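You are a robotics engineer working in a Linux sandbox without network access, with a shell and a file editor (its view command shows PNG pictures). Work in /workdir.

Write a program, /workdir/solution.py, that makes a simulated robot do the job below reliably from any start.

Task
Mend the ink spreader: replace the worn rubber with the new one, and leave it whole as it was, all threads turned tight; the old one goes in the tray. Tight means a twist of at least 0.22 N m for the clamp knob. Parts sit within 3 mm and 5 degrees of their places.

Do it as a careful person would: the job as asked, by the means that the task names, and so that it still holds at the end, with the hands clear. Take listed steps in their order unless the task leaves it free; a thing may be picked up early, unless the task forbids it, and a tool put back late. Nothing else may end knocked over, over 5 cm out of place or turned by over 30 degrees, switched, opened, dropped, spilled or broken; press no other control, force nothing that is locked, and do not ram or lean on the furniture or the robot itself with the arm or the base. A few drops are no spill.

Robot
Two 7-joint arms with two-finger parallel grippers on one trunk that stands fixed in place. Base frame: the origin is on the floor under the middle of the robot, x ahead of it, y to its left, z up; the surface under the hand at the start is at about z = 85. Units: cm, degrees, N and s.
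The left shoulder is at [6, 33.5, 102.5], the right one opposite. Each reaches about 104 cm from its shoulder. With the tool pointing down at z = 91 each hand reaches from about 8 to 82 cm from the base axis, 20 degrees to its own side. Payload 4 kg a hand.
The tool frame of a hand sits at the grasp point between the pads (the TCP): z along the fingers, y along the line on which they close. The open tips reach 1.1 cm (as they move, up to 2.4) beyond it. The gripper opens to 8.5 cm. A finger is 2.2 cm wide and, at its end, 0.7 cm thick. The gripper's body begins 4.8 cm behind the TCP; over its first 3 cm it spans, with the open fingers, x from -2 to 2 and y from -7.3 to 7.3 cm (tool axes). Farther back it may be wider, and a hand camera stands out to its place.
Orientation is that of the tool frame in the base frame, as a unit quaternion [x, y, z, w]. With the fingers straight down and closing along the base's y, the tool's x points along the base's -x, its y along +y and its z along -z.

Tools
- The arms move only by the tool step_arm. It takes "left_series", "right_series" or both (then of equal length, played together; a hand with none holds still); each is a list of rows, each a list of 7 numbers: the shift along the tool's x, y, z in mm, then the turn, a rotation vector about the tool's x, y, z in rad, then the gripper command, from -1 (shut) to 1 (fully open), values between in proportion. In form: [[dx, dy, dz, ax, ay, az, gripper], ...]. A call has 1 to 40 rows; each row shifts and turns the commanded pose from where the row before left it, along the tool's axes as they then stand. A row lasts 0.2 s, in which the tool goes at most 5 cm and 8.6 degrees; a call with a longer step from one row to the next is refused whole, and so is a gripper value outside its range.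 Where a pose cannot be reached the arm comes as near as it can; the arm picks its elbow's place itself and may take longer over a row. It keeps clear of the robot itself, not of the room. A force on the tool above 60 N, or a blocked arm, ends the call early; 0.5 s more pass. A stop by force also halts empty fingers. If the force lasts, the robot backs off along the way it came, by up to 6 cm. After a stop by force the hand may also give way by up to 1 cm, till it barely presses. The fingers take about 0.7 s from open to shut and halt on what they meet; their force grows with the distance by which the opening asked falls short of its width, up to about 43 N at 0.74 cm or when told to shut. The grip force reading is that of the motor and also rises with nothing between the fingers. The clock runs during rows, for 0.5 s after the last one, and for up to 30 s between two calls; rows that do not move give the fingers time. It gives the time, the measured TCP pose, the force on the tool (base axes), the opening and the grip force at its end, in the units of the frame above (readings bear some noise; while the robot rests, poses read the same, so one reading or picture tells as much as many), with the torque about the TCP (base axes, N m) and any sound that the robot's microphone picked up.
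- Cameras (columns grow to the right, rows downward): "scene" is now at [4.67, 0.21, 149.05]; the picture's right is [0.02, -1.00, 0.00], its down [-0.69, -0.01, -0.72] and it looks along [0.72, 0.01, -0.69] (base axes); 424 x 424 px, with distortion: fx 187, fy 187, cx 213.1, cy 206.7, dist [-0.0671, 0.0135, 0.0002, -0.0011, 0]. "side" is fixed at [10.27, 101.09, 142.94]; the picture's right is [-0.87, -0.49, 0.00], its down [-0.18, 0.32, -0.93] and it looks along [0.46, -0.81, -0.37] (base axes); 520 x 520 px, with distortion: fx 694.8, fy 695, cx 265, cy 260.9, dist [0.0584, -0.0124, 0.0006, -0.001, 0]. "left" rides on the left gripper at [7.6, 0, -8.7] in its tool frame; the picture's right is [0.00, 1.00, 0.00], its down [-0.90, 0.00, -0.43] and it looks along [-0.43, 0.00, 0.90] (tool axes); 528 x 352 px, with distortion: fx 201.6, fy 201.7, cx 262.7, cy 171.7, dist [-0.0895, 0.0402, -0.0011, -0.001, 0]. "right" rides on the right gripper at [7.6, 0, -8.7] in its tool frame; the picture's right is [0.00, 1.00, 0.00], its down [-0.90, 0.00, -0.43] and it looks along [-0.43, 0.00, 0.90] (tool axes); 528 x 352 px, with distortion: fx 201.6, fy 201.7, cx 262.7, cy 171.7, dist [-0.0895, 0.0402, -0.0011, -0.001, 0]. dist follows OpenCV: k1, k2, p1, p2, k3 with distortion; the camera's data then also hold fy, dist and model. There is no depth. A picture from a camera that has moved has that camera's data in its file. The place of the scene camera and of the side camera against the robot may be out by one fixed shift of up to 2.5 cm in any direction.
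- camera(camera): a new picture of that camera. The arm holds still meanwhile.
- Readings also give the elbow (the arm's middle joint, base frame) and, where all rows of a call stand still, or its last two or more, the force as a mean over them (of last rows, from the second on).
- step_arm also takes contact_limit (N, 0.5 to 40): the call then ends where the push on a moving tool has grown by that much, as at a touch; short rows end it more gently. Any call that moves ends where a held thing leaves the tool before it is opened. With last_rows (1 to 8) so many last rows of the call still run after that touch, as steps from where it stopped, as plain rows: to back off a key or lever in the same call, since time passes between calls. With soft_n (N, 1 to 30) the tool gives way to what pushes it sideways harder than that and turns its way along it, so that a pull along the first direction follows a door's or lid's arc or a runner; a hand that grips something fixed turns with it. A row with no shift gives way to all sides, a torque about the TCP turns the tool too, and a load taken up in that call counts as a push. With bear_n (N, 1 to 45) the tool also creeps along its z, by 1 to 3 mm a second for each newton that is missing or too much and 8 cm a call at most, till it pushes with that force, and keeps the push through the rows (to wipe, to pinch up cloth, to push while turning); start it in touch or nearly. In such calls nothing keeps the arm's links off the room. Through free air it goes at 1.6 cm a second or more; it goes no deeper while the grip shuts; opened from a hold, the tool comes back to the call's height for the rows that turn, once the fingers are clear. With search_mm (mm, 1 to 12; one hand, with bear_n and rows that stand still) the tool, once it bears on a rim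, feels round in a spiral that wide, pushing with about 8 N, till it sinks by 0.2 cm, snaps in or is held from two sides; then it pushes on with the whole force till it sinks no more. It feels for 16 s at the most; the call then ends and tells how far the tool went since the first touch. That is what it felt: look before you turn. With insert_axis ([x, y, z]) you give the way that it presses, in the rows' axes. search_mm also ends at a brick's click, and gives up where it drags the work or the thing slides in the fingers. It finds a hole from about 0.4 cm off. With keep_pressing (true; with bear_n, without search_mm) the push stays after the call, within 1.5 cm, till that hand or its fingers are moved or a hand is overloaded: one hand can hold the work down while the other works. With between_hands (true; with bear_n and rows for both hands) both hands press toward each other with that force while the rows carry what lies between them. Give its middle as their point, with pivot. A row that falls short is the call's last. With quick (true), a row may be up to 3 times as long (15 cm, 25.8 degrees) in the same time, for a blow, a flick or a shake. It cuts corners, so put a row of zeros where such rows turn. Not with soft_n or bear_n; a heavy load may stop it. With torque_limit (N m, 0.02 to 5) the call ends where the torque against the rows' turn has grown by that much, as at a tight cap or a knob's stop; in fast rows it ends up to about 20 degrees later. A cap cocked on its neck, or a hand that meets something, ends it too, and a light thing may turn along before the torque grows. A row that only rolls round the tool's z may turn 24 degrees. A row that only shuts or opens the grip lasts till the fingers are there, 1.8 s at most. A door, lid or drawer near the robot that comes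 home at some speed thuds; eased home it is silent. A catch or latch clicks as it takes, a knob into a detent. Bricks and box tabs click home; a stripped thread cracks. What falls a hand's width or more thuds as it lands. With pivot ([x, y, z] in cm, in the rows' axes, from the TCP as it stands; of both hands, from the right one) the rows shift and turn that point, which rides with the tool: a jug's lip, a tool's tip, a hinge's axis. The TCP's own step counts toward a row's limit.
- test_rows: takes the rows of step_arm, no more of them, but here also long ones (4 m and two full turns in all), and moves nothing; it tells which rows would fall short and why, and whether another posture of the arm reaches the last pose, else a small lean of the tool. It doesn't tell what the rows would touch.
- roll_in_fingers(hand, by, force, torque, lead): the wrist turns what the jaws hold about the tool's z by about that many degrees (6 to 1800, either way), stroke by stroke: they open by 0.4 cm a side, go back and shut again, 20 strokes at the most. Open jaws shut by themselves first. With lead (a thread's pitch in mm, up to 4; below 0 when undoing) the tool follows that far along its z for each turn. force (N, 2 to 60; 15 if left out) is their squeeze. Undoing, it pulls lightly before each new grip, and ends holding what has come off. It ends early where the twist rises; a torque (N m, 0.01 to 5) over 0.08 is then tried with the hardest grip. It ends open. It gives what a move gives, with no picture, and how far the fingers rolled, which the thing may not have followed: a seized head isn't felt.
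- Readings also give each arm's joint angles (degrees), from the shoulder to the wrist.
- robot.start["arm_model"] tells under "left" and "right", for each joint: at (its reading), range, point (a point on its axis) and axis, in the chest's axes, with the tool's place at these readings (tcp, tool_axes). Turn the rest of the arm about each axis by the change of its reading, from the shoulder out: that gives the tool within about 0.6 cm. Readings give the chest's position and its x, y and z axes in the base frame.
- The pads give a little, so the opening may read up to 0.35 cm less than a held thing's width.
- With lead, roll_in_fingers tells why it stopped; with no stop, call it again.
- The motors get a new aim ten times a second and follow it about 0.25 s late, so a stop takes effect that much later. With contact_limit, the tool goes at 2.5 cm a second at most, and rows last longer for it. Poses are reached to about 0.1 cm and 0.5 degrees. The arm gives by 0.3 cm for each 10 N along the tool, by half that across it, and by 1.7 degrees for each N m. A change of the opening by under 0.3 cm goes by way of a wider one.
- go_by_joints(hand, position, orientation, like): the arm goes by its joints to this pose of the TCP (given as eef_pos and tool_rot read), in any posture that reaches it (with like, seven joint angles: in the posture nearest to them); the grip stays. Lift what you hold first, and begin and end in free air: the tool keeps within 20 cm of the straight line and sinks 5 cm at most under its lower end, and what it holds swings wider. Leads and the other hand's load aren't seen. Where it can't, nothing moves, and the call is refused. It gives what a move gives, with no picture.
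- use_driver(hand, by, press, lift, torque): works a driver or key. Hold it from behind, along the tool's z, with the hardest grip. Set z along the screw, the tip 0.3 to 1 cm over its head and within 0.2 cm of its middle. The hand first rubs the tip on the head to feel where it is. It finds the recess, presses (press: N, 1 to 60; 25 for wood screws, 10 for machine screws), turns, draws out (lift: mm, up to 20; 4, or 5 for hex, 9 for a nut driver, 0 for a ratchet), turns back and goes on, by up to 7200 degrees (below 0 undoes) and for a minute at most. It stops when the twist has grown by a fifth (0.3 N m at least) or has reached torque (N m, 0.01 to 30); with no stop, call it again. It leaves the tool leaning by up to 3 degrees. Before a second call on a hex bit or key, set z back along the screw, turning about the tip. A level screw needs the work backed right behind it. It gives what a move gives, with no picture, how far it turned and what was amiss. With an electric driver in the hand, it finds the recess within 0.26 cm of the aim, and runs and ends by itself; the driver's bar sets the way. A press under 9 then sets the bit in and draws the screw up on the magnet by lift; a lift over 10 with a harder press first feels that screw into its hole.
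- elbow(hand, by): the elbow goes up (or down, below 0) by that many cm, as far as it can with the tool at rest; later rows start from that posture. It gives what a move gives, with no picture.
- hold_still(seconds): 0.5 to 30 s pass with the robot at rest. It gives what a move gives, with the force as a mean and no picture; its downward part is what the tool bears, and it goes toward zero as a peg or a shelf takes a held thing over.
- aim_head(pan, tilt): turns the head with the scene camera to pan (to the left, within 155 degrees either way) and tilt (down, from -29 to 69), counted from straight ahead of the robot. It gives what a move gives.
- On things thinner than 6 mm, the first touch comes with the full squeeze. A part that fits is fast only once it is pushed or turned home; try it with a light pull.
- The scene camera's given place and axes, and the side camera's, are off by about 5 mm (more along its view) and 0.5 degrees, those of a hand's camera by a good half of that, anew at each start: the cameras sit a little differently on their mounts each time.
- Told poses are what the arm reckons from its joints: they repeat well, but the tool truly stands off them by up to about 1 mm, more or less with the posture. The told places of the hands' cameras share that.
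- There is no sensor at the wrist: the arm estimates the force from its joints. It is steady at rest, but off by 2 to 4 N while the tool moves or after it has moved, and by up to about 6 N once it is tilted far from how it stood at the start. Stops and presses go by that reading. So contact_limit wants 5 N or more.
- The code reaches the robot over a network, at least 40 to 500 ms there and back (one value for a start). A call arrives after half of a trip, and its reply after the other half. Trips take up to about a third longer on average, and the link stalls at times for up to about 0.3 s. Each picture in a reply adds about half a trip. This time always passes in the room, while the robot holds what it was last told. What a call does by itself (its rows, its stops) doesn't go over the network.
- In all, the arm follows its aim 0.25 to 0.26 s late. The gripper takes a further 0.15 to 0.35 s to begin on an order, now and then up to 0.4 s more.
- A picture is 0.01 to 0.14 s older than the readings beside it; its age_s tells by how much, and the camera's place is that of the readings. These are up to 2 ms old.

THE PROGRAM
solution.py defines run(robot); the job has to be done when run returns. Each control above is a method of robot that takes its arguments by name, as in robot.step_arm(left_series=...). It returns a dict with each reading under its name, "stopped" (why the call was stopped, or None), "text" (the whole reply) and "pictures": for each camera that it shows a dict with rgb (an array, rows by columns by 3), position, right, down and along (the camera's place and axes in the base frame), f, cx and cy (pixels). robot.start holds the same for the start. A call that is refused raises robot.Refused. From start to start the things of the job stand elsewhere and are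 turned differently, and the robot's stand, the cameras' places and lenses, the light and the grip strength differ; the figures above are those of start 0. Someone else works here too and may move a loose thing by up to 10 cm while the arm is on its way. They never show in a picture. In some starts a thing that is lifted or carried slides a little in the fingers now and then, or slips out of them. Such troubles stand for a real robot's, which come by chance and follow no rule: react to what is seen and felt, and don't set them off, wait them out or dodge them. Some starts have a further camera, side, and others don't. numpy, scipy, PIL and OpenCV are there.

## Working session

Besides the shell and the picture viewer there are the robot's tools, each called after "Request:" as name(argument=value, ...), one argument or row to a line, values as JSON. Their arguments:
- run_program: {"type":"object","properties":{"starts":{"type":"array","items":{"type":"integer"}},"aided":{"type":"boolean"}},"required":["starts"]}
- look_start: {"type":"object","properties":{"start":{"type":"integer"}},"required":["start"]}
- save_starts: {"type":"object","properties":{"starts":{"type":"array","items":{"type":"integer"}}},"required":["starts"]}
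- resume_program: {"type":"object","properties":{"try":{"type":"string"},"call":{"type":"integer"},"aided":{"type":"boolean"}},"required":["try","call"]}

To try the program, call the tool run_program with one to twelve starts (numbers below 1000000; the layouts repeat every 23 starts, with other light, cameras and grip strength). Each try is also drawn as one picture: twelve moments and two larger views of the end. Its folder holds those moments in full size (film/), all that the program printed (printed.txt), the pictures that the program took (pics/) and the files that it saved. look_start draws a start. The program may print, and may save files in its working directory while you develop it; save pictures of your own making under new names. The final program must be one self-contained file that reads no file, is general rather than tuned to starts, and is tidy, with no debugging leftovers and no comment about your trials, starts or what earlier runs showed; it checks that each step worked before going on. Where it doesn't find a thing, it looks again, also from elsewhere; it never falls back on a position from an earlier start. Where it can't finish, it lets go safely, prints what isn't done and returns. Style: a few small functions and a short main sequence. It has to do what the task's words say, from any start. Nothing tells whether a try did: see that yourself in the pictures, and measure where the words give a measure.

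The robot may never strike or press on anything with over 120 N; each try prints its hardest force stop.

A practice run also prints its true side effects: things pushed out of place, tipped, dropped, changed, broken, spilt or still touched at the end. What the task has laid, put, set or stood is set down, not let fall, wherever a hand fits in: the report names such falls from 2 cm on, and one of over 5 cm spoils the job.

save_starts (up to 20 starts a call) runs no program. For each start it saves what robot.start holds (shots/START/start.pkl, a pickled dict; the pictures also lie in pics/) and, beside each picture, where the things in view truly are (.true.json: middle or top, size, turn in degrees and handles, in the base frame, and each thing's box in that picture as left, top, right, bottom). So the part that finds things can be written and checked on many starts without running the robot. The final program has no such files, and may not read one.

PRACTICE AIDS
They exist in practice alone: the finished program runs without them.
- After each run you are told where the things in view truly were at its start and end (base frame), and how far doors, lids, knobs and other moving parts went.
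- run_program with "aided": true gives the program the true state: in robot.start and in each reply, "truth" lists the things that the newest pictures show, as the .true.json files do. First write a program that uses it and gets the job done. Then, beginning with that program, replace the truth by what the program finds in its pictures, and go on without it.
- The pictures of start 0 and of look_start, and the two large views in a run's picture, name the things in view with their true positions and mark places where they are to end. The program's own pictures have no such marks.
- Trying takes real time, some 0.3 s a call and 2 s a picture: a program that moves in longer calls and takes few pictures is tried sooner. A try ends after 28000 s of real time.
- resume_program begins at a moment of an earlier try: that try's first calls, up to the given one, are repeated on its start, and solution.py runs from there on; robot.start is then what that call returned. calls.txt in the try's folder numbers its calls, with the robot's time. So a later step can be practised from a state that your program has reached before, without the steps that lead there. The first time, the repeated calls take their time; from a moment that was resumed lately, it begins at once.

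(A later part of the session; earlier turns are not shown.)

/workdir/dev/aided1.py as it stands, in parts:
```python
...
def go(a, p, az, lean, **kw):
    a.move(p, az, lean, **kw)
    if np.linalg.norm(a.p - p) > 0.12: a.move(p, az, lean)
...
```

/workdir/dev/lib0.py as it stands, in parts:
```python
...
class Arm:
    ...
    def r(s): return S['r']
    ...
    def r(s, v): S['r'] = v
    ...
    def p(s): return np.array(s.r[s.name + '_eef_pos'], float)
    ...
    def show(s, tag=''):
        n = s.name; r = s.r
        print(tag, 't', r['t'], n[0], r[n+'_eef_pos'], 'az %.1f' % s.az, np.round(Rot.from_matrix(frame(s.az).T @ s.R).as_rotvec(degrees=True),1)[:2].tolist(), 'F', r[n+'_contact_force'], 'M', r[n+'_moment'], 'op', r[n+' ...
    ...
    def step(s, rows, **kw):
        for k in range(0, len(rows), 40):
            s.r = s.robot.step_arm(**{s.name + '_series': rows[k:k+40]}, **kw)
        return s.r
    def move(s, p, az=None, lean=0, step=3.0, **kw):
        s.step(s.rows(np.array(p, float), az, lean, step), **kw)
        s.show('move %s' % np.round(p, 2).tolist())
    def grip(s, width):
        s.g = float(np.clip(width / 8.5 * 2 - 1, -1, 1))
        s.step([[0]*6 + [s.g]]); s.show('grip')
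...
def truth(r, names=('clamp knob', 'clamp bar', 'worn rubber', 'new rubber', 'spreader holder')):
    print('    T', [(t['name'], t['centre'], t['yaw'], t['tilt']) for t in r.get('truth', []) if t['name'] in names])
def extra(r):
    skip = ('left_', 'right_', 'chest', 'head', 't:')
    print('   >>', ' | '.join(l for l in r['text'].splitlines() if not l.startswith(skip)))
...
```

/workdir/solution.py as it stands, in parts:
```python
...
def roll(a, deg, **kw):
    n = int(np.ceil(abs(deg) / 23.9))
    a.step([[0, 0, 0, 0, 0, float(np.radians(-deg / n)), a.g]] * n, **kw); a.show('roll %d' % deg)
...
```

Request:
run_program(
  starts=[0,5,6,8],
  aided=true,
)

```text
start 0: the program ran to its end; ended at 300 s after 165 calls; force stops 0; side effects: sq knob is still touched; picture: runs/008_start0/film.png
truly, at the start (base frame, cm): new rubber middle [72.0, -23.0, 87.4], turned -90.0 degrees; clamp bar middle [62.0, 1.0, 88.4], turned -90.0 degrees; clamp knob middle [62.0, 1.0, 90.2], turned -90.0 degrees; worn rubber middle [60.8, 1.0, 87.4], turned -90.0 degrees; tray top [73.5, 25.0, 86.6], turned -90.0 degrees; spreader holder middle [64.7, 1.0, 87.9], turned -90.0 degrees; tray middle [73.5, 25.0, 87.4], turned -90.0 degrees; spreader parts board middle [65.0, 1.0, 86.0], turned -90.0 degrees
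truly, at the end (base frame, cm): new rubber middle [60.8, 1.1, 87.4], turned -90.0 degrees; clamp bar middle [62.0, 1.1, 88.4], turned -90.0 degrees; clamp knob middle [62.0, 1.1, 90.8], turned 30.0 degrees; worn rubber middle [73.4, 24.9, 87.0], turned -90.0 degrees; tray top [73.4, 24.9, 86.6], turned -90.0 degrees; spreader holder middle [64.7, 1.1, 87.9], turned -90.0 degrees; spreader parts board middle [65.0, 1.0, 86.0], turned -90.0 degrees; tray middle [73.4, 24.9, 87.4], turned -90.0 degrees; spreader leaflet middle [96.7, 7.9, 98.3], turned -91.0 degrees; front panel of the first station middle [42.7, -68.2, 85.0], its own corners [[38.8, -52.4, 85.0], [38.4, -82.5, 85.0], [49.0, -84.9, 85.0], [50.2, -53.0, 85.0]], 100% lying open; fabric panel middle [97.0, -24.2, 85.0], its own corners [[82.7, -28.9, 85.0], [111.6, -27.9, 85.0], [111.2, -16.9, 85.0], [82.3, -17.9, 85.0]], 100% lying open
 [62.01, 1.07, 89.13] t 276.2 r [62.04, 1.08, 90.49] az 90.0 [-0.0, -0.2] F [-1.1, -0.4, 2.3] M [-0.14, -0.18, -0.04] op 2.59 42.9 J [30, 56, -5, 44, 5, 81, 57] stopped in row 11 (right hand): the force on the tool change
    T clamp bar [62.0, 1.1, 88.4] -90.0 0
grip t 278.0 r [62.04, 1.07, 90.5] az 90.0 [-0.0, -0.2] F [-0.5, 0.2, 1.4] M [-0.14, -0.1, -0.03] op 3.68 0.0 J [30, 56, -5, 44, 5, 81, 57] 
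move [62.04, 1.07, 96.0] t 279.4 r [62.04, 1.08, 96.03] az 90.0 [-0.0, -0.2] F [0.1, 1.6, 1.4] M [-0.3, -0.13, -0.11] op 3.68 0.1 J [30, 55, -5, 36, 4, 90, 57] 
move [62.04, 1.08, 101.03] t 280.9 r [61.99, 1.12, 100.97] az 90.2 [-0.0, 10.1] F [0.0, 0.2, 1.8] M [-0.03, -0.02, -0.01] op 3.65 0.0 J [24, 49, -10, 39, -1, 87, 60] 
move [48, -30, 104] t 283.3 r [47.92, -30.06, 103.96] az 89.8 [-0.2, 0.4] F [0.3, 0.7, 1.3] M [0.04, 0.03, 0.14] op 3.65 0.0 J [-2, 16, -8, 89, 2, 75, 84] 
move [54.4, 16.0, 95.5] t 285.3 l [54.34, 16.01, 95.47] az 270.2 [-0.2, 0.2] F [-0.1, 0.1, 2.4] M [-0.17, 0.28, 0.05] op 6.4 0.1 J [-5, 39, -44, 79, 27, 73, 49] 
move [54.4, 16.0, 92.0] t 286.6 l [54.45, 15.92, 91.95] az 270.6 [-0.2, -0.3] F [-0.6, -0.6, 2.2] M [-0.08, -0.05, 0.17] op 6.4 0.1 J [-4, 41, -43, 82, 29, 68, 47] 
move [54.4, 16.0, 89.4] t 288.0 l [54.47, 16.04, 89.44] az 271.0 [0.3, 0.2] F [0.6, -0.6, 1.5] M [-0.01, 0.15, 0.29] op 6.4 0.1 J [-5, 43, -43, 85, 31, 64, 45] 
grip t 289.5 l [54.45, 16.04, 89.43] az 271.0 [0.3, 0.2] F [0.7, -0.6, 1.6] M [0.02, 0.1, 0.25] op 3.2 42.5 J [-5, 43, -43, 85, 31, 64, 45] 
move [54.45, 16.04, 93.73] t 291.1 l [54.38, 16.07, 93.78] az 271.0 [-0.1, 0.2] F [0.2, -0.7, 0.2] M [-0.04, 0.12, -0.14] op 3.2 42.5 J [-6, 40, -44, 81, 28, 70, 48] 
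    T clamp knob [54.3, 16.1, 91.8] -149.0 0
move [62.08, 0.97, 93.38] t 296.6 l [62.18, 0.95, 93.31] az 450.2 [-0.0, 0.2] F [-1.6, 0.2, 1.2] M [-0.27, -0.12, -0.11] op 3.2 42.4 J [30, 53, 2, 44, -1, 84, -119] 
move [62.08, 0.97, 93.38] t 297.4 l [62.03, 0.97, 93.28] az 450.0 [0.1, 0.2] F [-1.7, 0.7, 0.9] M [-0.25, -0.18, -0.01] op 3.2 42.9 J [30, 53, 2, 44, -1, 83, -119] 
    T clamp knob [62.0, 1.2, 91.4] 30.0 0
move [62.03, 0.97, 92.28] t 299.5 l [62.0, 0.88, 92.77] az 449.9 [-0.2, 0.3] F [-0.7, -2.2, 1.7] M [-0.11, 0.02, 0.12] op 3.2 43.1 J [30, 53, 2, 45, -1, 82, -119] stopped in row 4 (left hand): the force on the tool changed 
    T clamp knob [62.0, 1.1, 90.8] 30.0 0
T {'name': 'clamp knob', 'centre': [62.0, 1.1, 90.8], 'size': [3.7, 3.2, 2.6], 'yaw': 30.0, 'tilt': 0, 'foot_top_z': [89.5, 92.1]}

start 5: the program ran to its end; ended at 309 s after 164 calls; force stops 0; side effects: sq knob is still touched; picture: runs/008_start5/film.png
truly, at the start (base frame, cm): new rubber middle [72.0, -13.0, 87.4], turned -90.0 degrees; clamp bar middle [62.0, 11.0, 88.4], turned -90.0 degrees; clamp knob middle [62.0, 11.0, 90.2], turned -90.0 degrees; worn rubber middle [60.8, 11.0, 87.4], turned -90.0 degrees; tray top [73.5, 35.0, 86.6], turned -90.0 degrees; spreader holder middle [64.7, 11.0, 87.9], turned -90.0 degrees; spreader parts board middle [65.0, 11.0, 86.0], turned -90.0 degrees
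truly, at the end (base frame, cm): new rubber middle [60.8, 11.0, 87.4], turned -90.0 degrees; clamp bar middle [62.0, 11.0, 88.4], turned -90.0 degrees; clamp knob middle [61.9, 10.7, 91.2], turned 91.0 degrees; worn rubber middle [73.4, 35.1, 87.0], turned -90.0 degrees; tray top [73.4, 35.0, 86.6], turned -90.0 degrees; spreader holder middle [64.7, 11.0, 87.9], turned -90.0 degrees; spreader parts board middle [65.0, 11.0, 86.0], turned -90.0 degrees; tray middle [73.4, 35.0, 87.4], turned -90.0 degrees; front panel of the first station middle [42.7, -58.2, 85.0], its own corners [[38.8, -42.5, 85.0], [38.4, -72.5, 85.0], [49.0, -74.9, 85.0], [50.2, -43.1, 85.0]], 100% lying open; spreader leaflet middle [95.1, 25.2, 98.3], turned -84.0 degrees; middle panel of the first station middle [58.9, -59.7, 85.0], its own corners [[55.0, -44.2, 85.0], [54.7, -74.0, 85.0], [65.1, -76.0, 85.0], [66.4, -45.0, 85.0]], 100% lying open; fabric panel middle [97.0, -14.2, 85.0], its own corners [[82.7, -18.9, 85.0], [111.5, -17.9, 85.0], [111.2, -6.9, 85.0], [82.3, -7.9, 85.0]], 100% lying open; back panel of the first station middle [74.6, -60.2, 85.0], its own corners [[70.6, -44.8, 85.0], [70.3, -74.4, 85.0], [80.8, -76.1, 85.0], [81.7, -45.7, 85.0]], 100% lying open
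6] t 284.1 r [61.92, 10.71, 90.51] az 90.1 [-0.0, 7.9] F [0.8, 0.6, 2.2] M [-0.03, 0.14, 0.22] op 2.59 28.9 J [37, 62, 7, 31, -13, 83, 58] stopped in row 11 (right hand): the force on the tool change
    T clamp bar [62.0, 11.0, 88.4] -90.0 0
grip t 285.7 r [61.92, 10.7, 90.51] az 90.1 [-0.1, 8.0] F [0.2, 0.9, 2.3] M [-0.12, 0.06, 0.27] op 3.55 0.1 J [37, 62, 7, 31, -13, 83, 58] 
move [61.21, 10.14, 96.01] t 287.2 r [61.27, 10.18, 96.02] az 90.1 [-0.1, 8.0] F [0.1, -1.2, 0.5] M [0.06, 0.15, 0.07] op 3.55 0.0 J [36, 59, 7, 26, -13, 91, 56] 
move [60.09, 9.25, 101.02] t 288.6 r [60.11, 9.26, 101.0] az 90.1 [-0.1, 9.8] F [0.3, 0.1, 0.0] M [0.06, 0.08, 0.12] op 3.55 0.1 J [36, 55, 6, 26, -13, 94, 56] 
move [48, -30, 104] t 291.7 r [48.01, -30.02, 104.18] az 90.2 [0.1, -0.1] F [-1.2, 1.5, 1.0] M [-0.19, -0.12, 0.04] op 3.55 0.0 J [12, 16, 11, 88, -3, 76, 89] 
move [54.5, 26.0, 95.5] t 293.3 l [54.55, 26.0, 95.43] az 270.2 [-0.2, 0.1] F [-0.4, 1.2, 1.3] M [-0.38, -0.16, -0.02] op 6.43 0.1 J [-17, 36, -43, 84, 25, 70, 61] 
move [54.5, 26.0, 92.0] t 294.6 l [54.5, 26.04, 92.05] az 269.7 [0.3, -0.0] F [-0.2, 1.8, 0.3] M [-0.35, -0.19, -0.19] op 6.43 0.0 J [-17, 38, -42, 88, 27, 64, 60] 
    T clamp knob [61.0, 28.3, 87.5] -156.0 0
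move [61.0, 28.3, 89.4] t 297.2 l [60.88, 28.27, 89.4] az 270.1 [-0.0, 0.2] F [-0.7, 0.1, 1.9] M [-0.26, -0.17, 0.03] op 6.43 0.1 J [-15, 46, -39, 76, 29, 68, 64] 
move [61.0, 28.3, 89.4] t 298.1 l [61.08, 28.33, 89.41] az 270.1 [0.1, 0.1] F [0.7, 0.8, 1.3] M [-0.27, 0.09, -0.03] op 6.43 0.0 J [-15, 46, -39, 76, 29, 68, 64] 
grip t 299.7 l [61.1, 28.3, 89.42] az 270.2 [0.1, -0.2] F [0.6, 0.9, 0.2] M [-0.24, 0.11, 0.06] op 2.59 29.2 J [-15, 46, -38, 76, 29, 68, 64] 
move [61.1, 28.3, 93.72] t 301.4 l [61.05, 28.35, 93.76] az 270.2 [-0.4, -0.2] F [1.0, -1.0, -0.9] M [0.04, 0.1, -0.22] op 2.59 29.0 J [-15, 44, -39, 71, 27, 74, 66] 
    T clamp knob [61.1, 28.5, 92.2] -88.0 91
move [61.95, 10.85, 92.96] t 306.9 l [61.91, 10.83, 92.9] az 450.0 [-0.1, -0.2] F [1.0, -0.1, -0.7] M [-0.16, 0.03, -0.05] op 2.59 28.8 J [23, 45, 3, 60, -2, 74, -110] 
    T clamp knob [61.9, 10.7, 91.3] 91.0 91
move [61.91, 10.83, 91.86] t 308.7 l [61.93, 10.81, 92.78] az 449.9 [-0.2, -0.3] F [-1.0, 0.5, 1.5] M [-0.25, -0.24, -0.01] op 2.59 29.2 J [23, 45, 3, 61, -2, 74, -110] stopped in row 4 (left hand): the force on the tool changed 
T {'name': 'clamp knob', 'centre': [61.9, 10.7, 91.2], 'size': [3.7, 3.2, 2.6], 'yaw': 91.0, 'tilt': 91, 'foot_top_z': [88.8, 93.6]}

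start 6: the program ran to its end; ended at 312 s after 160 calls; force stops 0; side effects: sq worn is still touched; sq knob is still touched; sq scrap is still touched; picture: runs/008_start6/film.png
truly, at the start (base frame, cm): new rubber middle [72.0, -33.0, 87.4], turned -90.0 degrees; clamp bar middle [62.0, -9.0, 88.4], turned -90.0 degrees; clamp knob middle [62.0, -9.0, 90.2], turned -90.0 degrees; worn rubber middle [60.8, -9.0, 87.4], turned -90.0 degrees; tray top [73.5, 15.0, 86.6], turned -90.0 degrees; tray middle [73.5, 15.0, 87.4], turned -90.0 degrees; spreader holder middle [64.7, -9.0, 87.9], turned -90.0 degrees; spreader parts board middle [65.0, -9.0, 86.0], turned -90.0 degrees; small squeegee middle [53.7, 47.0, 88.4], turned -90.0 degrees
truly, at the end (base frame, cm): new rubber middle [60.8, -9.0, 87.4], turned -90.0 degrees; clamp bar middle [62.0, -9.1, 88.4], turned -90.0 degrees; clamp knob middle [62.0, -9.0, 91.0], turned 31.0 degrees; worn rubber middle [48.2, 30.1, 101.9], turned -90.0 degrees; tray top [48.1, 30.1, 101.3], turned -90.0 degrees; tray middle [48.1, 30.0, 102.1], turned -90.0 degrees; spreader holder middle [64.7, -9.0, 87.9], turned -90.0 degrees; spreader parts board middle [65.0, -9.0, 86.0], turned -90.0 degrees; small squeegee middle [53.7, 47.0, 88.4], turned -90.0 degrees; sample screen middle [72.5, 47.0, 86.3], turned -90.0 degrees; spreader leaflet middle [97.8, -1.6, 98.3], turned -99.0 degrees; fabric panel middle [97.0, -34.2, 85.0], its own corners [[82.7, -38.9, 85.0], [111.6, -37.9, 85.0], [111.2, -26.9, 85.0], [82.3, -27.9, 85.0]], 100% lying open
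.07, -0.07] op 2.6 25.4 J [30, 38, 7, 83, -5, 59, 68] 
move [53.37, -9.95, 91.95] t 287.2 r [53.34, -9.9, 92.01] az 90.0 [0.0, 0.0] F [-0.3, 0.3, -2.9] M [-0.1, 0.03, -0.12] op 2.6 26.1 J [30, 35, 7, 81, -4, 64, 68] 
    T clamp bar [53.4, -10.0, 90.0] -90.0 0
move [61.94, -8.9, 92.31] t 289.4 r [61.99, -8.95, 92.24] az 90.0 [0.2, -0.0] F [0.8, 0.0, -1.8] M [0.03, 0.21, -0.07] op 2.6 25.6 J [26, 47, 6, 58, -5, 75, 70] 
    T clamp bar [62.0, -9.1, 90.2] -90.0 0
move [61.99, -8.95, 89.01] t 292.7 r [61.96, -8.93, 90.44] az 90.0 [0.0, 0.0] F [-0.3, 0.6, 0.3] M [-0.16, 0.06, -0.06] op 2.6 25.9 J [26, 47, 6, 60, -5, 72, 70] stopped in row 10 (right hand): the force on the tool change
    T clamp bar [62.0, -9.0, 88.4] -90.0 0
grip t 294.5 r [61.96, -8.94, 90.44] az 90.0 [0.0, 0.5] F [0.0, 1.0, 0.0] M [-0.12, 0.09, -0.01] op 3.55 0.1 J [26, 47, 6, 61, -5, 72, 70] 
move [61.96, -8.94, 95.94] t 296.1 r [61.88, -8.96, 95.89] az 90.0 [-0.4, -0.1] F [0.4, 0.4, -1.0] M [-0.03, 0.18, -0.06] op 3.55 0.1 J [26, 45, 6, 55, -4, 80, 69] 
move [54.6, -24.0, 95.5] t 298.5 r [54.59, -23.97, 95.65] az 90.0 [-0.1, 0.1] F [0.0, 0.3, -0.5] M [-0.17, 0.05, -0.11] op 6.37 0.1 J [14, 29, 5, 84, -3, 66, 82] 
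move [54.6, -24.0, 92.0] t 300.3 r [54.59, -24.05, 91.9] az 91.0 [0.3, -0.2] F [-0.6, -0.5, 0.0] M [0.04, -0.03, -0.08] op 6.37 0.2 J [14, 32, 6, 88, -4, 61, 84] 
move [54.6, -24.0, 89.4] t 302.1 r [54.61, -24.02, 89.49] az 91.0 [0.3, -0.2] F [-0.2, 0.9, -0.3] M [-0.26, -0.03, -0.16] op 6.37 0.0 J [14, 33, 6, 90, -4, 57, 84] 
grip t 304.2 r [54.64, -24.03, 89.53] az 91.0 [-0.1, -0.1] F [-1.1, 1.1, -0.8] M [-0.28, -0.13, -0.08] op 3.19 24.9 J [14, 33, 6, 90, -4, 57, 84] 
move [54.64, -24.03, 93.83] t 306.0 r [54.65, -24.01, 93.79] az 91.0 [-0.1, -0.1] F [-0.3, 0.3, -0.8] M [-0.06, 0.08, -0.15] op 3.19 24.9 J [14, 30, 5, 86, -3, 64, 83] 
    T clamp knob [54.7, -23.9, 91.8] -28.0 1
move [61.95, -9.11, 93.39] t 309.1 r [61.95, -9.09, 93.4] az 149.7 [-0.1, -0.1] F [0.3, 0.0, -1.0] M [-0.02, 0.08, -0.19] op 3.19 25.0 J [20, 46, -8, 58, 6, 76, 123] 
    T clamp knob [61.9, -9.1, 91.4] 30.0 1
move [61.95, -9.09, 92.29] t 311.1 r [62.01, -9.07, 92.78] az 150.0 [0.1, 0.2] F [0.6, -0.3, -3.4] M [0.13, 0.15, -0.08] op 3.19 24.9 J [19, 47, -8, 58, 6, 76, 123] stopped in row 4 (right hand): the force on the tool changed
    T clamp knob [62.0, -9.0, 91.1] 31.0 0
T {'name': 'clamp knob', 'centre': [62.0, -9.0, 91.1], 'size': [3.7, 3.2, 2.6], 'yaw': 31.0, 'tilt': 0, 'foot_top_z': [89.8, 92.4]}

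start 8: the program ran to its end; ended at 346 s after 160 calls; force stops 0; side effects: sq worn is still touched; sq knob is still touched; sq scrap is still touched; sq scrap does not stay where it was left; sq worn does not stay where it was left; picture: runs/008_start8/film.png
truly, at the start (base frame, cm): new rubber middle [72.0, -28.0, 87.4], turned -90.0 degrees; clamp bar middle [62.0, -4.0, 88.4], turned -90.0 degrees; clamp knob middle [62.0, -4.0, 90.2], turned -90.0 degrees; worn rubber middle [60.8, -4.0, 87.4], turned -90.0 degrees; tray top [73.5, 20.0, 86.6], turned -90.0 degrees; spreader holder middle [64.7, -4.0, 87.9], turned -90.0 degrees; spreader parts board middle [65.0, -4.0, 86.0], turned -90.0 degrees
truly, at the end (base frame, cm): new rubber middle [62.7, -3.5, 88.5], turned -89.0 degrees; clamp bar middle [64.0, -3.5, 89.5], turned -89.0 degrees; clamp knob middle [61.6, -4.0, 90.6], turned 30.0 degrees; worn rubber middle [47.6, 30.1, 102.4], turned -90.0 degrees; tray top [47.7, 30.0, 101.7], turned -90.0 degrees; tray middle [47.7, 30.0, 102.5], turned -90.0 degrees; spreader holder middle [66.6, -3.5, 87.9], turned -90.0 degrees; spreader parts board middle [66.8, -3.5, 86.0], turned -90.0 degrees; small squeegee middle [53.7, 52.0, 88.4], turned -90.0 degrees; spreader leaflet middle [97.1, 3.2, 98.3], turned -94.0 degrees; sample screen middle [72.5, 52.0, 86.3], turned -90.0 degrees; fabric panel middle [97.2, -29.2, 85.0], its own corners [[83.1, -33.7, 85.0], [111.7, -32.9, 85.0], [111.2, -21.9, 85.0], [83.0, -22.8, 85.0]], 100% lying open
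16, 92.28] t 319.5 r [62.07, -4.19, 92.28] az 89.9 [0.1, -0.2] F [-1.2, -0.1, -0.3] M [-0.19, -0.35, -0.01] op 2.6 31.7 J [28, 50, 2, 51, -1, 79, 63] 
    T clamp bar [62.1, -4.2, 90.3] -90.0 0
move [62.07, -4.19, 88.98] t 322.2 r [62.04, -4.12, 91.79] az 90.0 [0.1, -0.2] F [1.3, -0.3, 1.5] M [0.12, -0.05, 0.04] op 2.6 31.7 J [28, 50, 1, 52, -1, 78, 63] stopped in row 5 (right hand): the force on the tool changed
    T clamp bar [62.1, -4.1, 89.7] -90.0 4
grip t 324.6 r [62.03, -4.21, 91.78] az 90.0 [0.1, -0.1] F [0.3, -0.1, 0.0] M [0.12, -0.13, -0.02] op 3.56 0.0 J [28, 50, 1, 52, -1, 78, 63] 
move [62.03, -4.21, 97.28] t 326.4 r [62.0, -4.16, 97.2] az 90.0 [0.2, -0.0] F [0.0, 0.0, -1.6] M [0.02, -0.18, -0.03] op 3.56 0.0 J [28, 49, 1, 45, -1, 86, 63] 
    T new rubber [60.9, -4.1, 88.5] -89.0 6
move [54.5, -19.0, 95.5] t 329.2 r [54.49, -18.98, 95.49] az 90.0 [-0.1, 0.2] F [2.3, 0.5, 0.9] M [0.08, 0.22, -0.11] op 6.36 0.1 J [16, 31, 0, 82, 0, 67, 74] 
move [54.5, -19.0, 92.0] t 331.3 r [54.47, -19.01, 91.94] az 90.0 [0.2, -0.0] F [0.0, -0.1, 0.4] M [0.07, -0.21, 0.03] op 6.36 0.1 J [16, 33, 0, 85, 0, 62, 74] 
move [54.5, -19.0, 89.4] t 333.7 r [54.56, -19.02, 89.43] az 90.0 [-0.4, -0.1] F [1.4, -0.4, 0.2] M [0.1, 0.11, 0.04] op 6.36 0.1 J [17, 34, 2, 88, -1, 57, 75] 
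grip t 335.9 r [54.55, -19.02, 89.46] az 90.0 [-0.4, -0.1] F [0.9, -0.9, 0.9] M [0.11, 0.07, 0.03] op 3.2 31.9 J [17, 34, 2, 88, -1, 57, 75] 
move [54.55, -19.02, 93.76] t 337.9 r [54.53, -19.0, 93.75] az 90.0 [0.0, 0.0] F [0.1, 0.3, -2.6] M [-0.01, -0.11, -0.04] op 3.2 31.4 J [17, 32, 1, 84, -1, 64, 75] 
    T clamp knob [54.6, -18.9, 91.8] -30.0 0
move [62.03, -4.2, 93.35] t 341.4 r [61.73, -4.14, 93.24] az 150.0 [0.8, 0.7] F [-6.9, -1.7, -0.2] M [0.1, -0.21, 0.01] op 3.2 31.7 J [22, 51, -13, 49, 10, 82, 118] 
move [62.03, -4.2, 93.35] t 342.6 r [61.73, -4.11, 93.25] az 150.1 [0.5, 0.4] F [-12.3, -2.3, -0.2] M [-0.08, 0.02, -0.04] op 3.2 32.5 J [22, 51, -13, 50, 10, 81, 118] 
    T new rubber [62.7, -3.5, 88.5] -89.0 6
    T clamp bar [64.0, -3.5, 89.5] -89.0 6
    T clamp knob [61.7, -4.1, 91.3] 30.0 1
    T spreader holder [66.6, -3.5, 87.9] -90.0 0
move [61.73, -4.11, 92.25] t 345.0 r [61.66, -3.97, 92.6] az 150.1 [-0.5, -0.2] F [-13.0, -2.2, 6.0] M [0.07, 0.25, -0.11] op 3.2 31.4 J [22, 50, -13, 53, 10, 78, 117] 
    T clamp knob [61.6, -4.0, 90.6] 30.0 0
T {'name': 'clamp knob', 'centre': [61.6, -4.0, 90.6], 'size': [3.7, 3.2, 2.6], 'yaw': 30.0, 'tilt': 0, 'foot_top_z': [89.3, 91.9]}
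```

```bash
cd /workdir; f() { sed -E 's/ M \[[^]]*\]//; s/ J \[[^]]*\]//; s/stopped in row/STOP/; s/\(.*hand\).*//' ; }; for s in 0 6 8; do echo "== $s"; grep -n -A9 -E "T worn rubber \[(66|65|67)" runs/008_start$s/printed.txt | f | cut -c1-150; done; echo == 8 new; grep -n -A9 -m1 "T new rubber" runs/008_start8/printed.txt | f | cut -c1-150;  echo == knob; grep -E -A2 "^rif" runs/008_start*/printed.txt -h | f | cut -c1-170; grep -E "^roll" runs/008_start6/printed.txt | cut -c1-150 | head -6
```

```text
== 0
90:    T worn rubber [66.5, 25.0, 91.6] -90.0 1
91-move [73.53, 24.96, 91.45] t 223.8 l [73.5, 24.86, 91.5] az 269.6 [-0.1, 0.2] F [-0.7, -1.7, 0.0] op 4.99 42.3 
92-    T worn rubber [73.4, 24.9, 89.7] -90.0 0
93-move [73.5, 24.86, 88.35] t 227.4 l [73.55, 24.98, 88.86] az 269.6 [-0.1, -0.1] F [0.6, -0.9, 2.5] op 4.99 42.4 STOP 13 
94-    T worn rubber [73.5, 25.0, 87.1] -90.0 0
95-grip t 229.0 l [73.54, 24.98, 88.86] az 269.6 [-0.1, -0.1] F [0.2, -1.0, 2.2] op 5.2 0.1 
96-move [73.54, 24.98, 91.86] t 231.2 l [73.51, 24.93, 91.87] az 269.6 [0.3, -0.0] F [-0.7, -0.7, 2.2] op 5.28 0.0 
97-move [73.21, 24.97, 95.87] t 232.5 l [73.16, 24.94, 95.89] az 269.6 [0.0, 0.0] F [1.6, -0.5, 0.3] op 8.51 0.1 
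98-move [71.67, 25.13, 100.89] t 233.8 l [71.77, 25.17, 100.88] az 269.6 [-0.1, 9.9] F [0.0, -0.8, 1.2] op 8.51 0.2 
99-move [48, 30, 104] t 236.1 l [47.86, 29.9, 103.95] az 270.1 [0.3, 0.2] F [-0.5, -0.4, -0.5] op 8.51 0.0 
== 6
87:    T worn rubber [66.3, 14.9, 91.2] -90.0 0
88-move [73.55, 15.2, 91.71] t 235.9 l [73.59, 15.34, 91.63] az 270.1 [0.2, 8.1] F [-0.6, 1.3, -1.3] op 5.0 25.2 
89-move [73.55, 15.2, 91.71] t 236.9 l [73.62, 15.17, 91.73] az 270.1 [0.3, 7.6] F [0.4, 0.7, -1.4] op 5.0 25.8 
90-    T worn rubber [73.6, 15.0, 89.8] -89.0 0
91-move [73.62, 15.17, 88.61] t 241.1 l [73.6, 15.2, 88.99] az 270.2 [-0.2, 7.9] F [0.0, 0.8, 1.3] op 5.0 25.3 STOP 13 
92-    T worn rubber [73.5, 15.0, 87.1] -89.0 0
93-grip t 243.0 l [73.61, 15.2, 88.98] az 270.2 [-0.1, 7.9] F [-0.6, 0.5, 0.2] op 5.24 0.1 
94-move [73.61, 15.2, 91.98] t 244.7 l [73.58, 15.23, 91.83] az 270.2 [-0.1, 8.5] F [1.2, 0.6, -4.3] op 5.24 0.0 
95-    T worn rubber [73.6, 15.0, 90.0] -89.0 0
96-    T tray [73.5, 15.0, 90.3] -90.0 0
== 8
88:    T worn rubber [66.5, 20.1, 91.5] -90.0 0
89-move [73.45, 19.99, 91.52] t 259.4 l [73.44, 20.08, 91.45] az 270.3 [-0.2, -0.0] F [-0.1, -1.9, -0.9] op 5.0 31.6 
90-    T worn rubber [73.5, 20.1, 89.7] -89.0 0
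91-move [73.44, 20.08, 88.42] t 264.0 l [73.47, 20.04, 88.88] az 270.3 [-0.2, -0.0] F [1.3, -0.5, 1.9] op 5.0 31.5 STOP 13 
92-    T worn rubber [73.5, 20.1, 87.1] -89.0 0
93-grip t 266.3 l [73.47, 20.04, 88.86] az 270.3 [-0.2, -0.0] F [0.8, 0.7, 1.1] op 5.28 0.1 
94-move [73.47, 20.04, 91.86] t 268.5 l [73.4, 20.06, 91.7] az 270.3 [-0.2, -0.0] F [1.4, -1.2, -2.2] op 5.24 0.0 
95-    T worn rubber [73.4, 20.1, 90.0] -90.0 0
96-    T tray [73.5, 20.0, 90.3] -90.0 0
97-move [72.52, 20.24, 95.7] t 270.6 l [72.51, 20.3, 95.87] az 270.3 [0.5, 0.2] F [0.7, 0.1, -3.9] op 5.92 0.1 
== 8 new
110:    T new rubber [72.0, -28.0, 90.6] -90.0 0
111-move [60.87, -4.15, 92.12] t 297.2 r [60.93, -4.11, 92.08] az 90.0 [0.1, -0.1] F [0.0, -0.4, -0.6] op 5.0 31.8 
112-    T new rubber [61.0, -4.0, 90.4] -90.0 0
113-move [60.93, -4.11, 88.82] t 299.8 r [60.91, -4.01, 91.76] az 90.0 [0.2, -0.0] F [-0.7, 0.0, 0.9] op 5.0 31.5 STOP 5 
114-    T new rubber [61.0, -4.0, 90.0] -90.0 0
115-grip t 302.2 r [60.96, -4.03, 91.78] az 90.0 [0.2, -0.0] F [0.6, -0.3, -0.2] op 6.08 0.2 
116-move [60.96, -4.03, 97.28] t 303.9 r [61.0, -4.06, 97.29] az 90.0 [-0.1, 0.1] F [0.4, 0.0, -1.0] op 6.08 0.1 
117-    T new rubber [60.9, -4.0, 89.0] -89.0 15
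118-move [53.3, -5.0, 94.2] t 306.1 r [53.25, -4.96, 94.22] az 90.0 [-0.2, 0.1] F [0.1, -0.1, 0.9] op 4.56 0.1 
119-move [53.3, -5.0, 90.76] t 308.2 r [53.28, -4.99, 90.63] az 90.0 [0.0, 0.0] F [-0.1, 0.0, 0.7] op 4.56 0.1 
== knob
rif t 170.5 l [61.94, 1.03, 93.18] az 490.1 [-0.1, -0.3] F [-0.6, 0.5, -0.6] op 3.2 43.2 it has come off its thread and is still held
   >> fingers rolled: -400.0 | strokes: 3 | stopped: it has come off its thread and is still held
move [61.94, 1.03, 94.68] t 171.3 l [61.96, 1.04, 94.69] az 490.1 [-0.1, -0.3] F [-0.2, 0.5, 0.5] op 3.2 42.4 
--
rif t 172.6 l [62.01, 10.99, 93.31] az 510.3 [-0.2, -0.2] F [0.3, 0.1, 0.1] op 3.2 29.1 it has come off its thread and is still held
   >> fingers rolled: -420.0 | strokes: 3 | stopped: it has come off its thread and is still held
move [62.01, 10.99, 94.81] t 173.4 l [61.98, 10.95, 94.79] az 510.3 [0.0, 0.0] F [0.5, 2.1, 0.9] op 3.2 28.7 
--
rif t 184.3 r [61.92, -9.05, 93.21] az 179.9 [-0.1, -0.1] F [-0.3, 0.1, -1.0] op 3.19 25.8 it has come off its thread and is still held
   >> fingers rolled: -390.0 | strokes: 3 | stopped: it has come off its thread and is still held
move [61.92, -9.05, 94.71] t 185.3 r [61.95, -9.06, 94.75] az 179.9 [-0.2, -0.1] F [-0.2, 0.2, -0.5] op 3.19 25.8 
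--
rif t 200.6 r [61.98, -4.01, 93.24] az 190.2 [-0.2, -0.2] F [0.1, 0.7, -0.2] op 3.2 32.1 it has come off its thread and is still held
   >> fingers rolled: -400.0 | strokes: 3 | stopped: it has come off its thread and is still held
move [61.98, -4.01, 94.74] t 201.8 r [61.98, -4.03, 94.84] az 190.2 [-0.1, 0.1] F [0.5, -1.2, 0.1] op 3.2 32.1 
roll 240 t 56.5 r [61.95, -8.97, 92.25] az 150.1 [0.1, -0.1] F [-3.1, -1.4, 2.7] M [-0.04, 0.04, -0.07] op 3.19 26.3 J [0, 62, -70, 57, 57, 90, 98] 
roll -240 t 62.5 r [62.01, -8.96, 92.1] az -89.9 [-0.1, -0.2] F [-1.8, 0.1, -0.4] M [-0.02, -0.14, -0.08] op 4.6 0.0 J [46, 55, 58, 60, -45, 85, -88] 
roll 240 t 69.5 r [61.92, -8.97, 92.25] az 150.2 [-0.1, 0.0] F [-3.5, 4.1, 2.0] M [-0.07, 0.02, -0.21] op 3.19 26.1 J [2, 58, -60, 57, 47, 86, 102] 
roll -240 t 76.0 r [62.01, -8.99, 92.13] az -90.5 [0.1, 0.2] F [0.3, -0.8, 0.6] M [0.19, 0.2, 0.06] op 4.6 0.1 J [48, 57, 64, 60, -48, 87, -87] 
roll 240 t 83.4 r [61.98, -9.0, 92.3] az 150.5 [-0.1, 0.3] F [-0.9, 0.5, 3.5] M [-0.17, -0.11, -0.05] op 3.19 25.6 J [2, 58, -60, 57, 47, 86, 102] 
roll -240 t 89.0 r [61.95, -9.02, 92.27] az -89.8 [0.1, -0.2] F [-0.7, -0.1, 0.2] M [0.02, -0.13, -0.1] op 4.6 0.0 J [48, 56, 64, 60, -49, 87, -86] 
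```

```bash
cd /workdir; sed -e '/^def run/,$d' dev/aided1.py > dev/aided_lib.py; cat dev/lib0.py dev/aided_lib.py > solution.py; cat >> solution.py <<'E'
def run(robot):
    L = Arm(robot, 'left')
    Arm.show = lambda s, tag='': None
    L.g = 4.6 / 4.25 - 1
    L.move([73.5, 25, 94], 270)
    for tip in (88.0, 87.7, 87.4, 87.2, 87.0, 86.75):
        go(L, np.array([73.5, 25, tip + 2.1]), 270, 0, step=1)
        out = []
        for w in (5.3, 5.7, 6.1, 6.5, 7.0, 8.5):
            L.grip(w); out.append((L.r['left_opening'], round(float(L.p[2]), 2)))
        print(tip, out)
        L.grip(4.6)
E
tail -1 runs/008_start0/calls.txt
```

```text
165 299.6 s camera
```

Request:
run_program(
  starts=[0],
  aided=true,
)

```text
start 0: the program ran to its end; ended at 75 s after 52 calls; force stops 0; side effects: sq scrap is still touched; picture: runs/009_start0/film.png
truly, at the start (base frame, cm): new rubber middle [72.0, -23.0, 87.4], turned -90.0 degrees; clamp bar middle [62.0, 1.0, 88.4], turned -90.0 degrees; clamp knob middle [62.0, 1.0, 90.2], turned -90.0 degrees; worn rubber middle [60.8, 1.0, 87.4], turned -90.0 degrees; tray top [73.5, 25.0, 86.6], turned -90.0 degrees; spreader holder middle [64.7, 1.0, 87.9], turned -90.0 degrees; tray middle [73.5, 25.0, 87.4], turned -90.0 degrees; spreader parts board middle [65.0, 1.0, 86.0], turned -90.0 degrees
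truly, at the end (base frame, cm): new rubber middle [72.0, -23.0, 87.4], turned -90.0 degrees; clamp bar middle [62.0, 1.0, 88.4], turned -90.0 degrees; clamp knob middle [62.0, 1.0, 90.2], turned -90.0 degrees; worn rubber middle [60.8, 1.0, 87.4], turned -90.0 degrees; tray top [77.1, 25.1, 86.6], turned -89.0 degrees; tray middle [77.1, 25.1, 87.4], turned -89.0 degrees; spreader holder middle [64.7, 1.0, 87.9], turned -90.0 degrees; spreader parts board middle [65.0, 1.0, 86.0], turned -90.0 degrees; spreader leaflet middle [96.7, 7.9, 98.3], turned -91.0 degrees; sample screen middle [72.5, 57.0, 86.3], turned -90.0 degrees; small squeegee middle [53.7, 57.0, 88.4], turned -90.0 degrees
88.0 [(5.31, 90.06), (5.73, 90.06), (6.11, 90.06), (6.53, 90.07), (7.01, 90.0), (8.61, 89.96)]
87.7 [(5.28, 89.77), (5.63, 89.74), (6.16, 89.75), (6.32, 89.79), (7.04, 89.84), (8.64, 89.8)]
87.4 [(5.28, 89.46), (5.63, 89.41), (6.16, 89.43), (6.37, 89.49), (7.15, 89.7), (8.64, 89.44)]
87.2 [(5.28, 90.24), (5.68, 90.26), (6.08, 90.25), (6.48, 90.27), (7.01, 90.32), (8.51, 90.25)]
87.0 [(5.2, 88.72), (5.68, 88.68), (6.16, 88.7), (6.59, 88.68), (7.07, 88.72), (8.67, 89.05)]
86.75 [(6.21, 86.75), (5.95, 88.09), (6.24, 88.23), (6.64, 88.21), (7.07, 88.27), (8.51, 88.14)]
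```

```bash
cd /workdir; cat dev/lib0.py dev/aided_lib.py > solution.py; cat >> solution.py <<'E'
def run(robot):
    L = Arm(robot, 'left')
    Arm.show = lambda s, tag='': None
    L.g = 4.6 / 4.25 - 1
    L.move([73.5, 25, 94], 270)
    def tray():
        return np.array([t['centre'] for t in robot.camera(camera='left')['truth'] if t['name'] == 'tray' and 'centre' in t][0])
    c = tray()
    for tip in (87.35, 87.2, 87.05, 86.9):
        out = []
        for w in (5.4, 5.8):
            go(L, np.array([c[0], c[1], tip + 2.1]), 270, 0, step=1)
            z = L.p[2]
            L.grip(w); op = L.r['left_opening']
            L.move(L.p + [0, 0, 1.0], step=0.5); c = tray()
            L.move(L.p - [0, 0, 1.0], step=0.5)
            L.grip(4.6)
            out.append((w, op, round(float(z - 2.1), 2), c.tolist()))
        print(tip, out)
E
```

```text
(no output)
```

Request:
run_program(
  starts=[0],
  aided=true,
)

```text
start 0: the program ran to its end; ended at 59 s after 51 calls; force stops 0; side effects: none; picture: runs/010_start0/film.png
truly, at the start (base frame, cm): new rubber middle [72.0, -23.0, 87.4], turned -90.0 degrees; clamp bar middle [62.0, 1.0, 88.4], turned -90.0 degrees; clamp knob middle [62.0, 1.0, 90.2], turned -90.0 degrees; worn rubber middle [60.8, 1.0, 87.4], turned -90.0 degrees; tray top [73.5, 25.0, 86.6], turned -90.0 degrees; spreader holder middle [64.7, 1.0, 87.9], turned -90.0 degrees; tray middle [73.5, 25.0, 87.4], turned -90.0 degrees; spreader parts board middle [65.0, 1.0, 86.0], turned -90.0 degrees
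truly, at the end (base frame, cm): new rubber middle [72.0, -23.0, 87.4], turned -90.0 degrees; clamp bar middle [62.0, 1.0, 88.4], turned -90.0 degrees; clamp knob middle [62.0, 1.0, 90.2], turned -90.0 degrees; worn rubber middle [60.8, 1.0, 87.4], turned -90.0 degrees; tray top [73.3, 25.1, 86.6], turned -90.0 degrees; tray middle [73.3, 25.1, 87.4], turned -90.0 degrees; spreader holder middle [64.7, 1.0, 87.9], turned -90.0 degrees; spreader parts board middle [65.0, 1.0, 86.0], turned -90.0 degrees; spreader leaflet middle [96.7, 7.9, 98.3], turned -91.0 degrees; sample screen middle [72.5, 57.0, 86.3], turned -90.0 degrees; small squeegee middle [53.7, 57.0, 88.4], turned -90.0 degrees
87.35 [(5.4, 5.41, 87.24, [73.5, 25.0, 88.3]), (5.8, 5.76, 87.31, [73.5, 25.0, 88.4])]
87.2 [(5.4, 5.36, 87.15, [73.5, 25.0, 88.3]), (5.8, 5.84, 87.2, [73.5, 25.0, 88.4])]
87.05 [(5.4, 5.31, 87.01, [73.5, 25.1, 88.6]), (5.8, 5.84, 87.11, [73.4, 25.1, 88.4])]
86.9 [(5.4, 5.36, 86.91, [73.3, 25.1, 88.4]), (5.8, 5.76, 86.93, [73.3, 25.2, 88.3])]
```

```bash
cd /workdir; cat dev/lib0.py dev/aided_lib.py > solution.py; cat >> solution.py <<'E'
def run(robot):
    K = Arm(robot, 'left'); K.g = -1
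    def kn(tag=''):
        r = robot.camera(camera='left'); truth(r, ['clamp knob', 'spreader holder'])
    K.show('start')
    K.step([[0]*6+[-1]]*3, bear_n=8, search_mm=4); K.show('search'); extra(K.r); kn()
    roll(K, -240, bear_n=8); extra(K.r); kn()
    for k in range(12):
        K.grip(4.6); roll(K, 240)
        go(K, np.array([62.0, 1.05, 92.7 - 0.067 * k]), 450, 0); K.grip(0)
        roll(K, -240, torque_limit=0.15)
        if K.r['stopped']: extra(K.r); break
    kn()
    def rest():
        K.r = robot.hold_still(seconds=1); K.show('still')
    rest(); K.grip(4.6); rest()
    for tq in (0.3,):
        K.r = robot.roll_in_fingers(hand='left', by=360, lead=1.0, force=30, torque=tq); K.show('rif'); extra(K.r); kn()
    rest(); K.grip(0); rest()
    for k in range(14):
        K.step([[0,0,0,0,0,float(np.radians(1.5)),-1]]*2+[[0]*6+[-1]]*3); print('az %.1f' % K.az, K.r['left_moment'], K.r['left_opening'], K.r['stopped'], [l for l in K.r['text'].splitlines() if 'sound' in l or 'hear' in l])
    kn()
E
```

```text
(no output)
```

Request:
resume_program(
  try="008_start0",
  call=164,
  aided=true,
)

```text
start 0: the program ran to its end; ended at 390 s after 33 calls; force stops 0; side effects: sq knob is still touched; picture: runs/011_start0/film.png
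truly, at the start (base frame, cm): new rubber middle [72.0, -23.0, 87.4], turned -90.0 degrees; clamp bar middle [62.0, 1.0, 88.4], turned -90.0 degrees; clamp knob middle [62.0, 1.0, 90.2], turned -90.0 degrees; worn rubber middle [60.8, 1.0, 87.4], turned -90.0 degrees; tray top [73.5, 25.0, 86.6], turned -90.0 degrees; spreader holder middle [64.7, 1.0, 87.9], turned -90.0 degrees; tray middle [73.5, 25.0, 87.4], turned -90.0 degrees; spreader parts board middle [65.0, 1.0, 86.0], turned -90.0 degrees
truly, at the end (base frame, cm): new rubber middle [60.7, 1.0, 87.4], turned -90.0 degrees; clamp bar middle [62.0, 1.0, 88.4], turned -90.0 degrees; clamp knob middle [62.0, 1.0, 90.6], turned 160.0 degrees; worn rubber middle [73.4, 24.8, 87.0], turned -90.0 degrees; tray top [73.4, 24.9, 86.6], turned -90.0 degrees; spreader holder middle [64.7, 1.0, 87.9], turned -90.0 degrees; spreader parts board middle [65.0, 1.0, 86.0], turned -90.0 degrees; tray middle [73.4, 24.9, 87.4], turned -90.0 degrees; spreader leaflet middle [96.7, 7.9, 98.3], turned -91.0 degrees; front panel of the first station middle [42.7, -68.2, 85.0], its own corners [[38.8, -52.4, 85.0], [38.4, -82.5, 85.0], [49.0, -84.9, 85.0], [50.2, -53.0, 85.0]], 100% lying open; fabric panel middle [97.0, -24.2, 85.0], its own corners [[82.7, -28.9, 85.0], [111.6, -27.9, 85.0], [111.2, -16.9, 85.0], [82.3, -17.9, 85.0]], 100% lying open
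 [48, 60, 60, 47, -49, 92, -98] 
grip t 332.6 l [61.95, 0.99, 92.77] az 449.6 [0.3, -0.0] F [-0.3, -2.0, 0.6] M [-0.21, 0.16, -0.05] op 3.68 43.0 J [48, 60, 60, 47, -49, 92, -99] 
roll -240 t 334.1 l [62.03, 0.97, 92.75] az 412.9 [0.2, 0.2] F [-0.3, -1.2, -0.1] M [-0.1, 0.15, 0.13] op 3.68 42.6 J [41, 55, 34, 46, -27, 86, -70] stopped in row 3 (left hand): the torque grew by the amount 
   >> left joints allow a turn about the tool's z of: [270.0, -110.0] | stopped in row 3 (left hand): the torque grew by the amount asked; the commanded pose is now the measured one
    T [('clamp knob', [62.0, 1.0, 90.7], -158.0, 0), ('spreader holder', [64.7, 1.0, 87.9], -90.0, 0)]
still t 335.9 l [62.03, 0.97, 92.75] az 412.9 [0.2, 0.2] F [0.1, 0.1, -0.5] M [-0.08, 0.14, 0.13] op 3.68 43.5 J [41, 55, 34, 46, -27, 86, -70] 
grip t 337.1 l [62.03, 0.97, 92.77] az 412.9 [0.2, 0.2] F [0.1, -0.2, -0.6] M [-0.1, 0.09, 0.04] op 4.61 0.0 J [41, 55, 34, 46, -27, 86, -70] 
still t 338.8 l [62.03, 0.97, 92.75] az 412.9 [0.2, 0.2] F [0.3, -0.1, -0.6] M [-0.08, 0.11, 0.06] op 4.61 0.1 J [41, 55, 34, 46, -27, 86, -70] 
rif t 362.1 l [62.0, 0.92, 92.69] az 232.9 [0.4, -0.3] F [1.3, -0.8, 1.0] M [0.14, 0.38, 0.08] op 5.41 0.0 J [26, 53, -12, 46, 10, 81, 93] 
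   >> fingers rolled: 360.0 | strokes: 3
    T [('clamp knob', [62.0, 1.0, 90.6], -158.0, 0), ('spreader holder', [64.7, 1.0, 87.9], -90.0, 0)]
still t 363.9 l [62.0, 0.92, 92.7] az 232.9 [0.4, -0.3] F [1.3, -0.7, 0.9] M [0.12, 0.38, 0.07] op 5.41 0.1 J [26, 53, -12, 46, 10, 81, 93] 
grip t 365.4 l [61.98, 0.93, 92.72] az 232.9 [0.4, -0.3] F [1.1, -0.6, 1.0] M [0.1, 0.37, 0.04] op 3.68 42.6 J [26, 53, -12, 46, 10, 82, 93] 
still t 367.0 l [61.98, 0.93, 92.72] az 232.9 [0.4, -0.3] F [1.2, -0.7, 1.0] M [0.11, 0.38, 0.04] op 3.68 42.8 J [26, 53, -12, 46, 10, 82, 93] 
az 229.9 [0.05, 0.44, 0.08] 3.68 None []
az 226.8 [0.16, 0.44, 0.04] 3.68 None []
az 224.0 [0.06, 0.42, 0.02] 3.68 None []
az 221.0 [0.03, 0.17, 0.03] 3.68 None []
az 217.8 [-0.1, 0.06, 0.0] 3.68 None []
az 214.8 [0.01, 0.06, 0.04] 3.68 None []
az 211.9 [0.07, 0.06, -0.07] 3.68 None []
az 209.0 [0.0, 0.01, 0.13] 3.68 None []
az 205.8 [-0.08, 0.08, 0.05] 3.68 None []
az 202.8 [-0.06, 0.21, -0.03] 3.68 None []
az 199.9 [-0.07, 0.2, -0.01] 3.68 None []
az 197.0 [-0.06, 0.2, 0.07] 3.68 None []
az 193.9 [-0.02, 0.22, 0.11] 3.68 None []
az 190.9 [-0.07, 0.16, 0.17] 3.68 None []
    T [('clamp knob', [62.0, 1.0, 90.6], 160.0, 0), ('spreader holder', [64.7, 1.0, 87.9], -90.0, 0)]
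```

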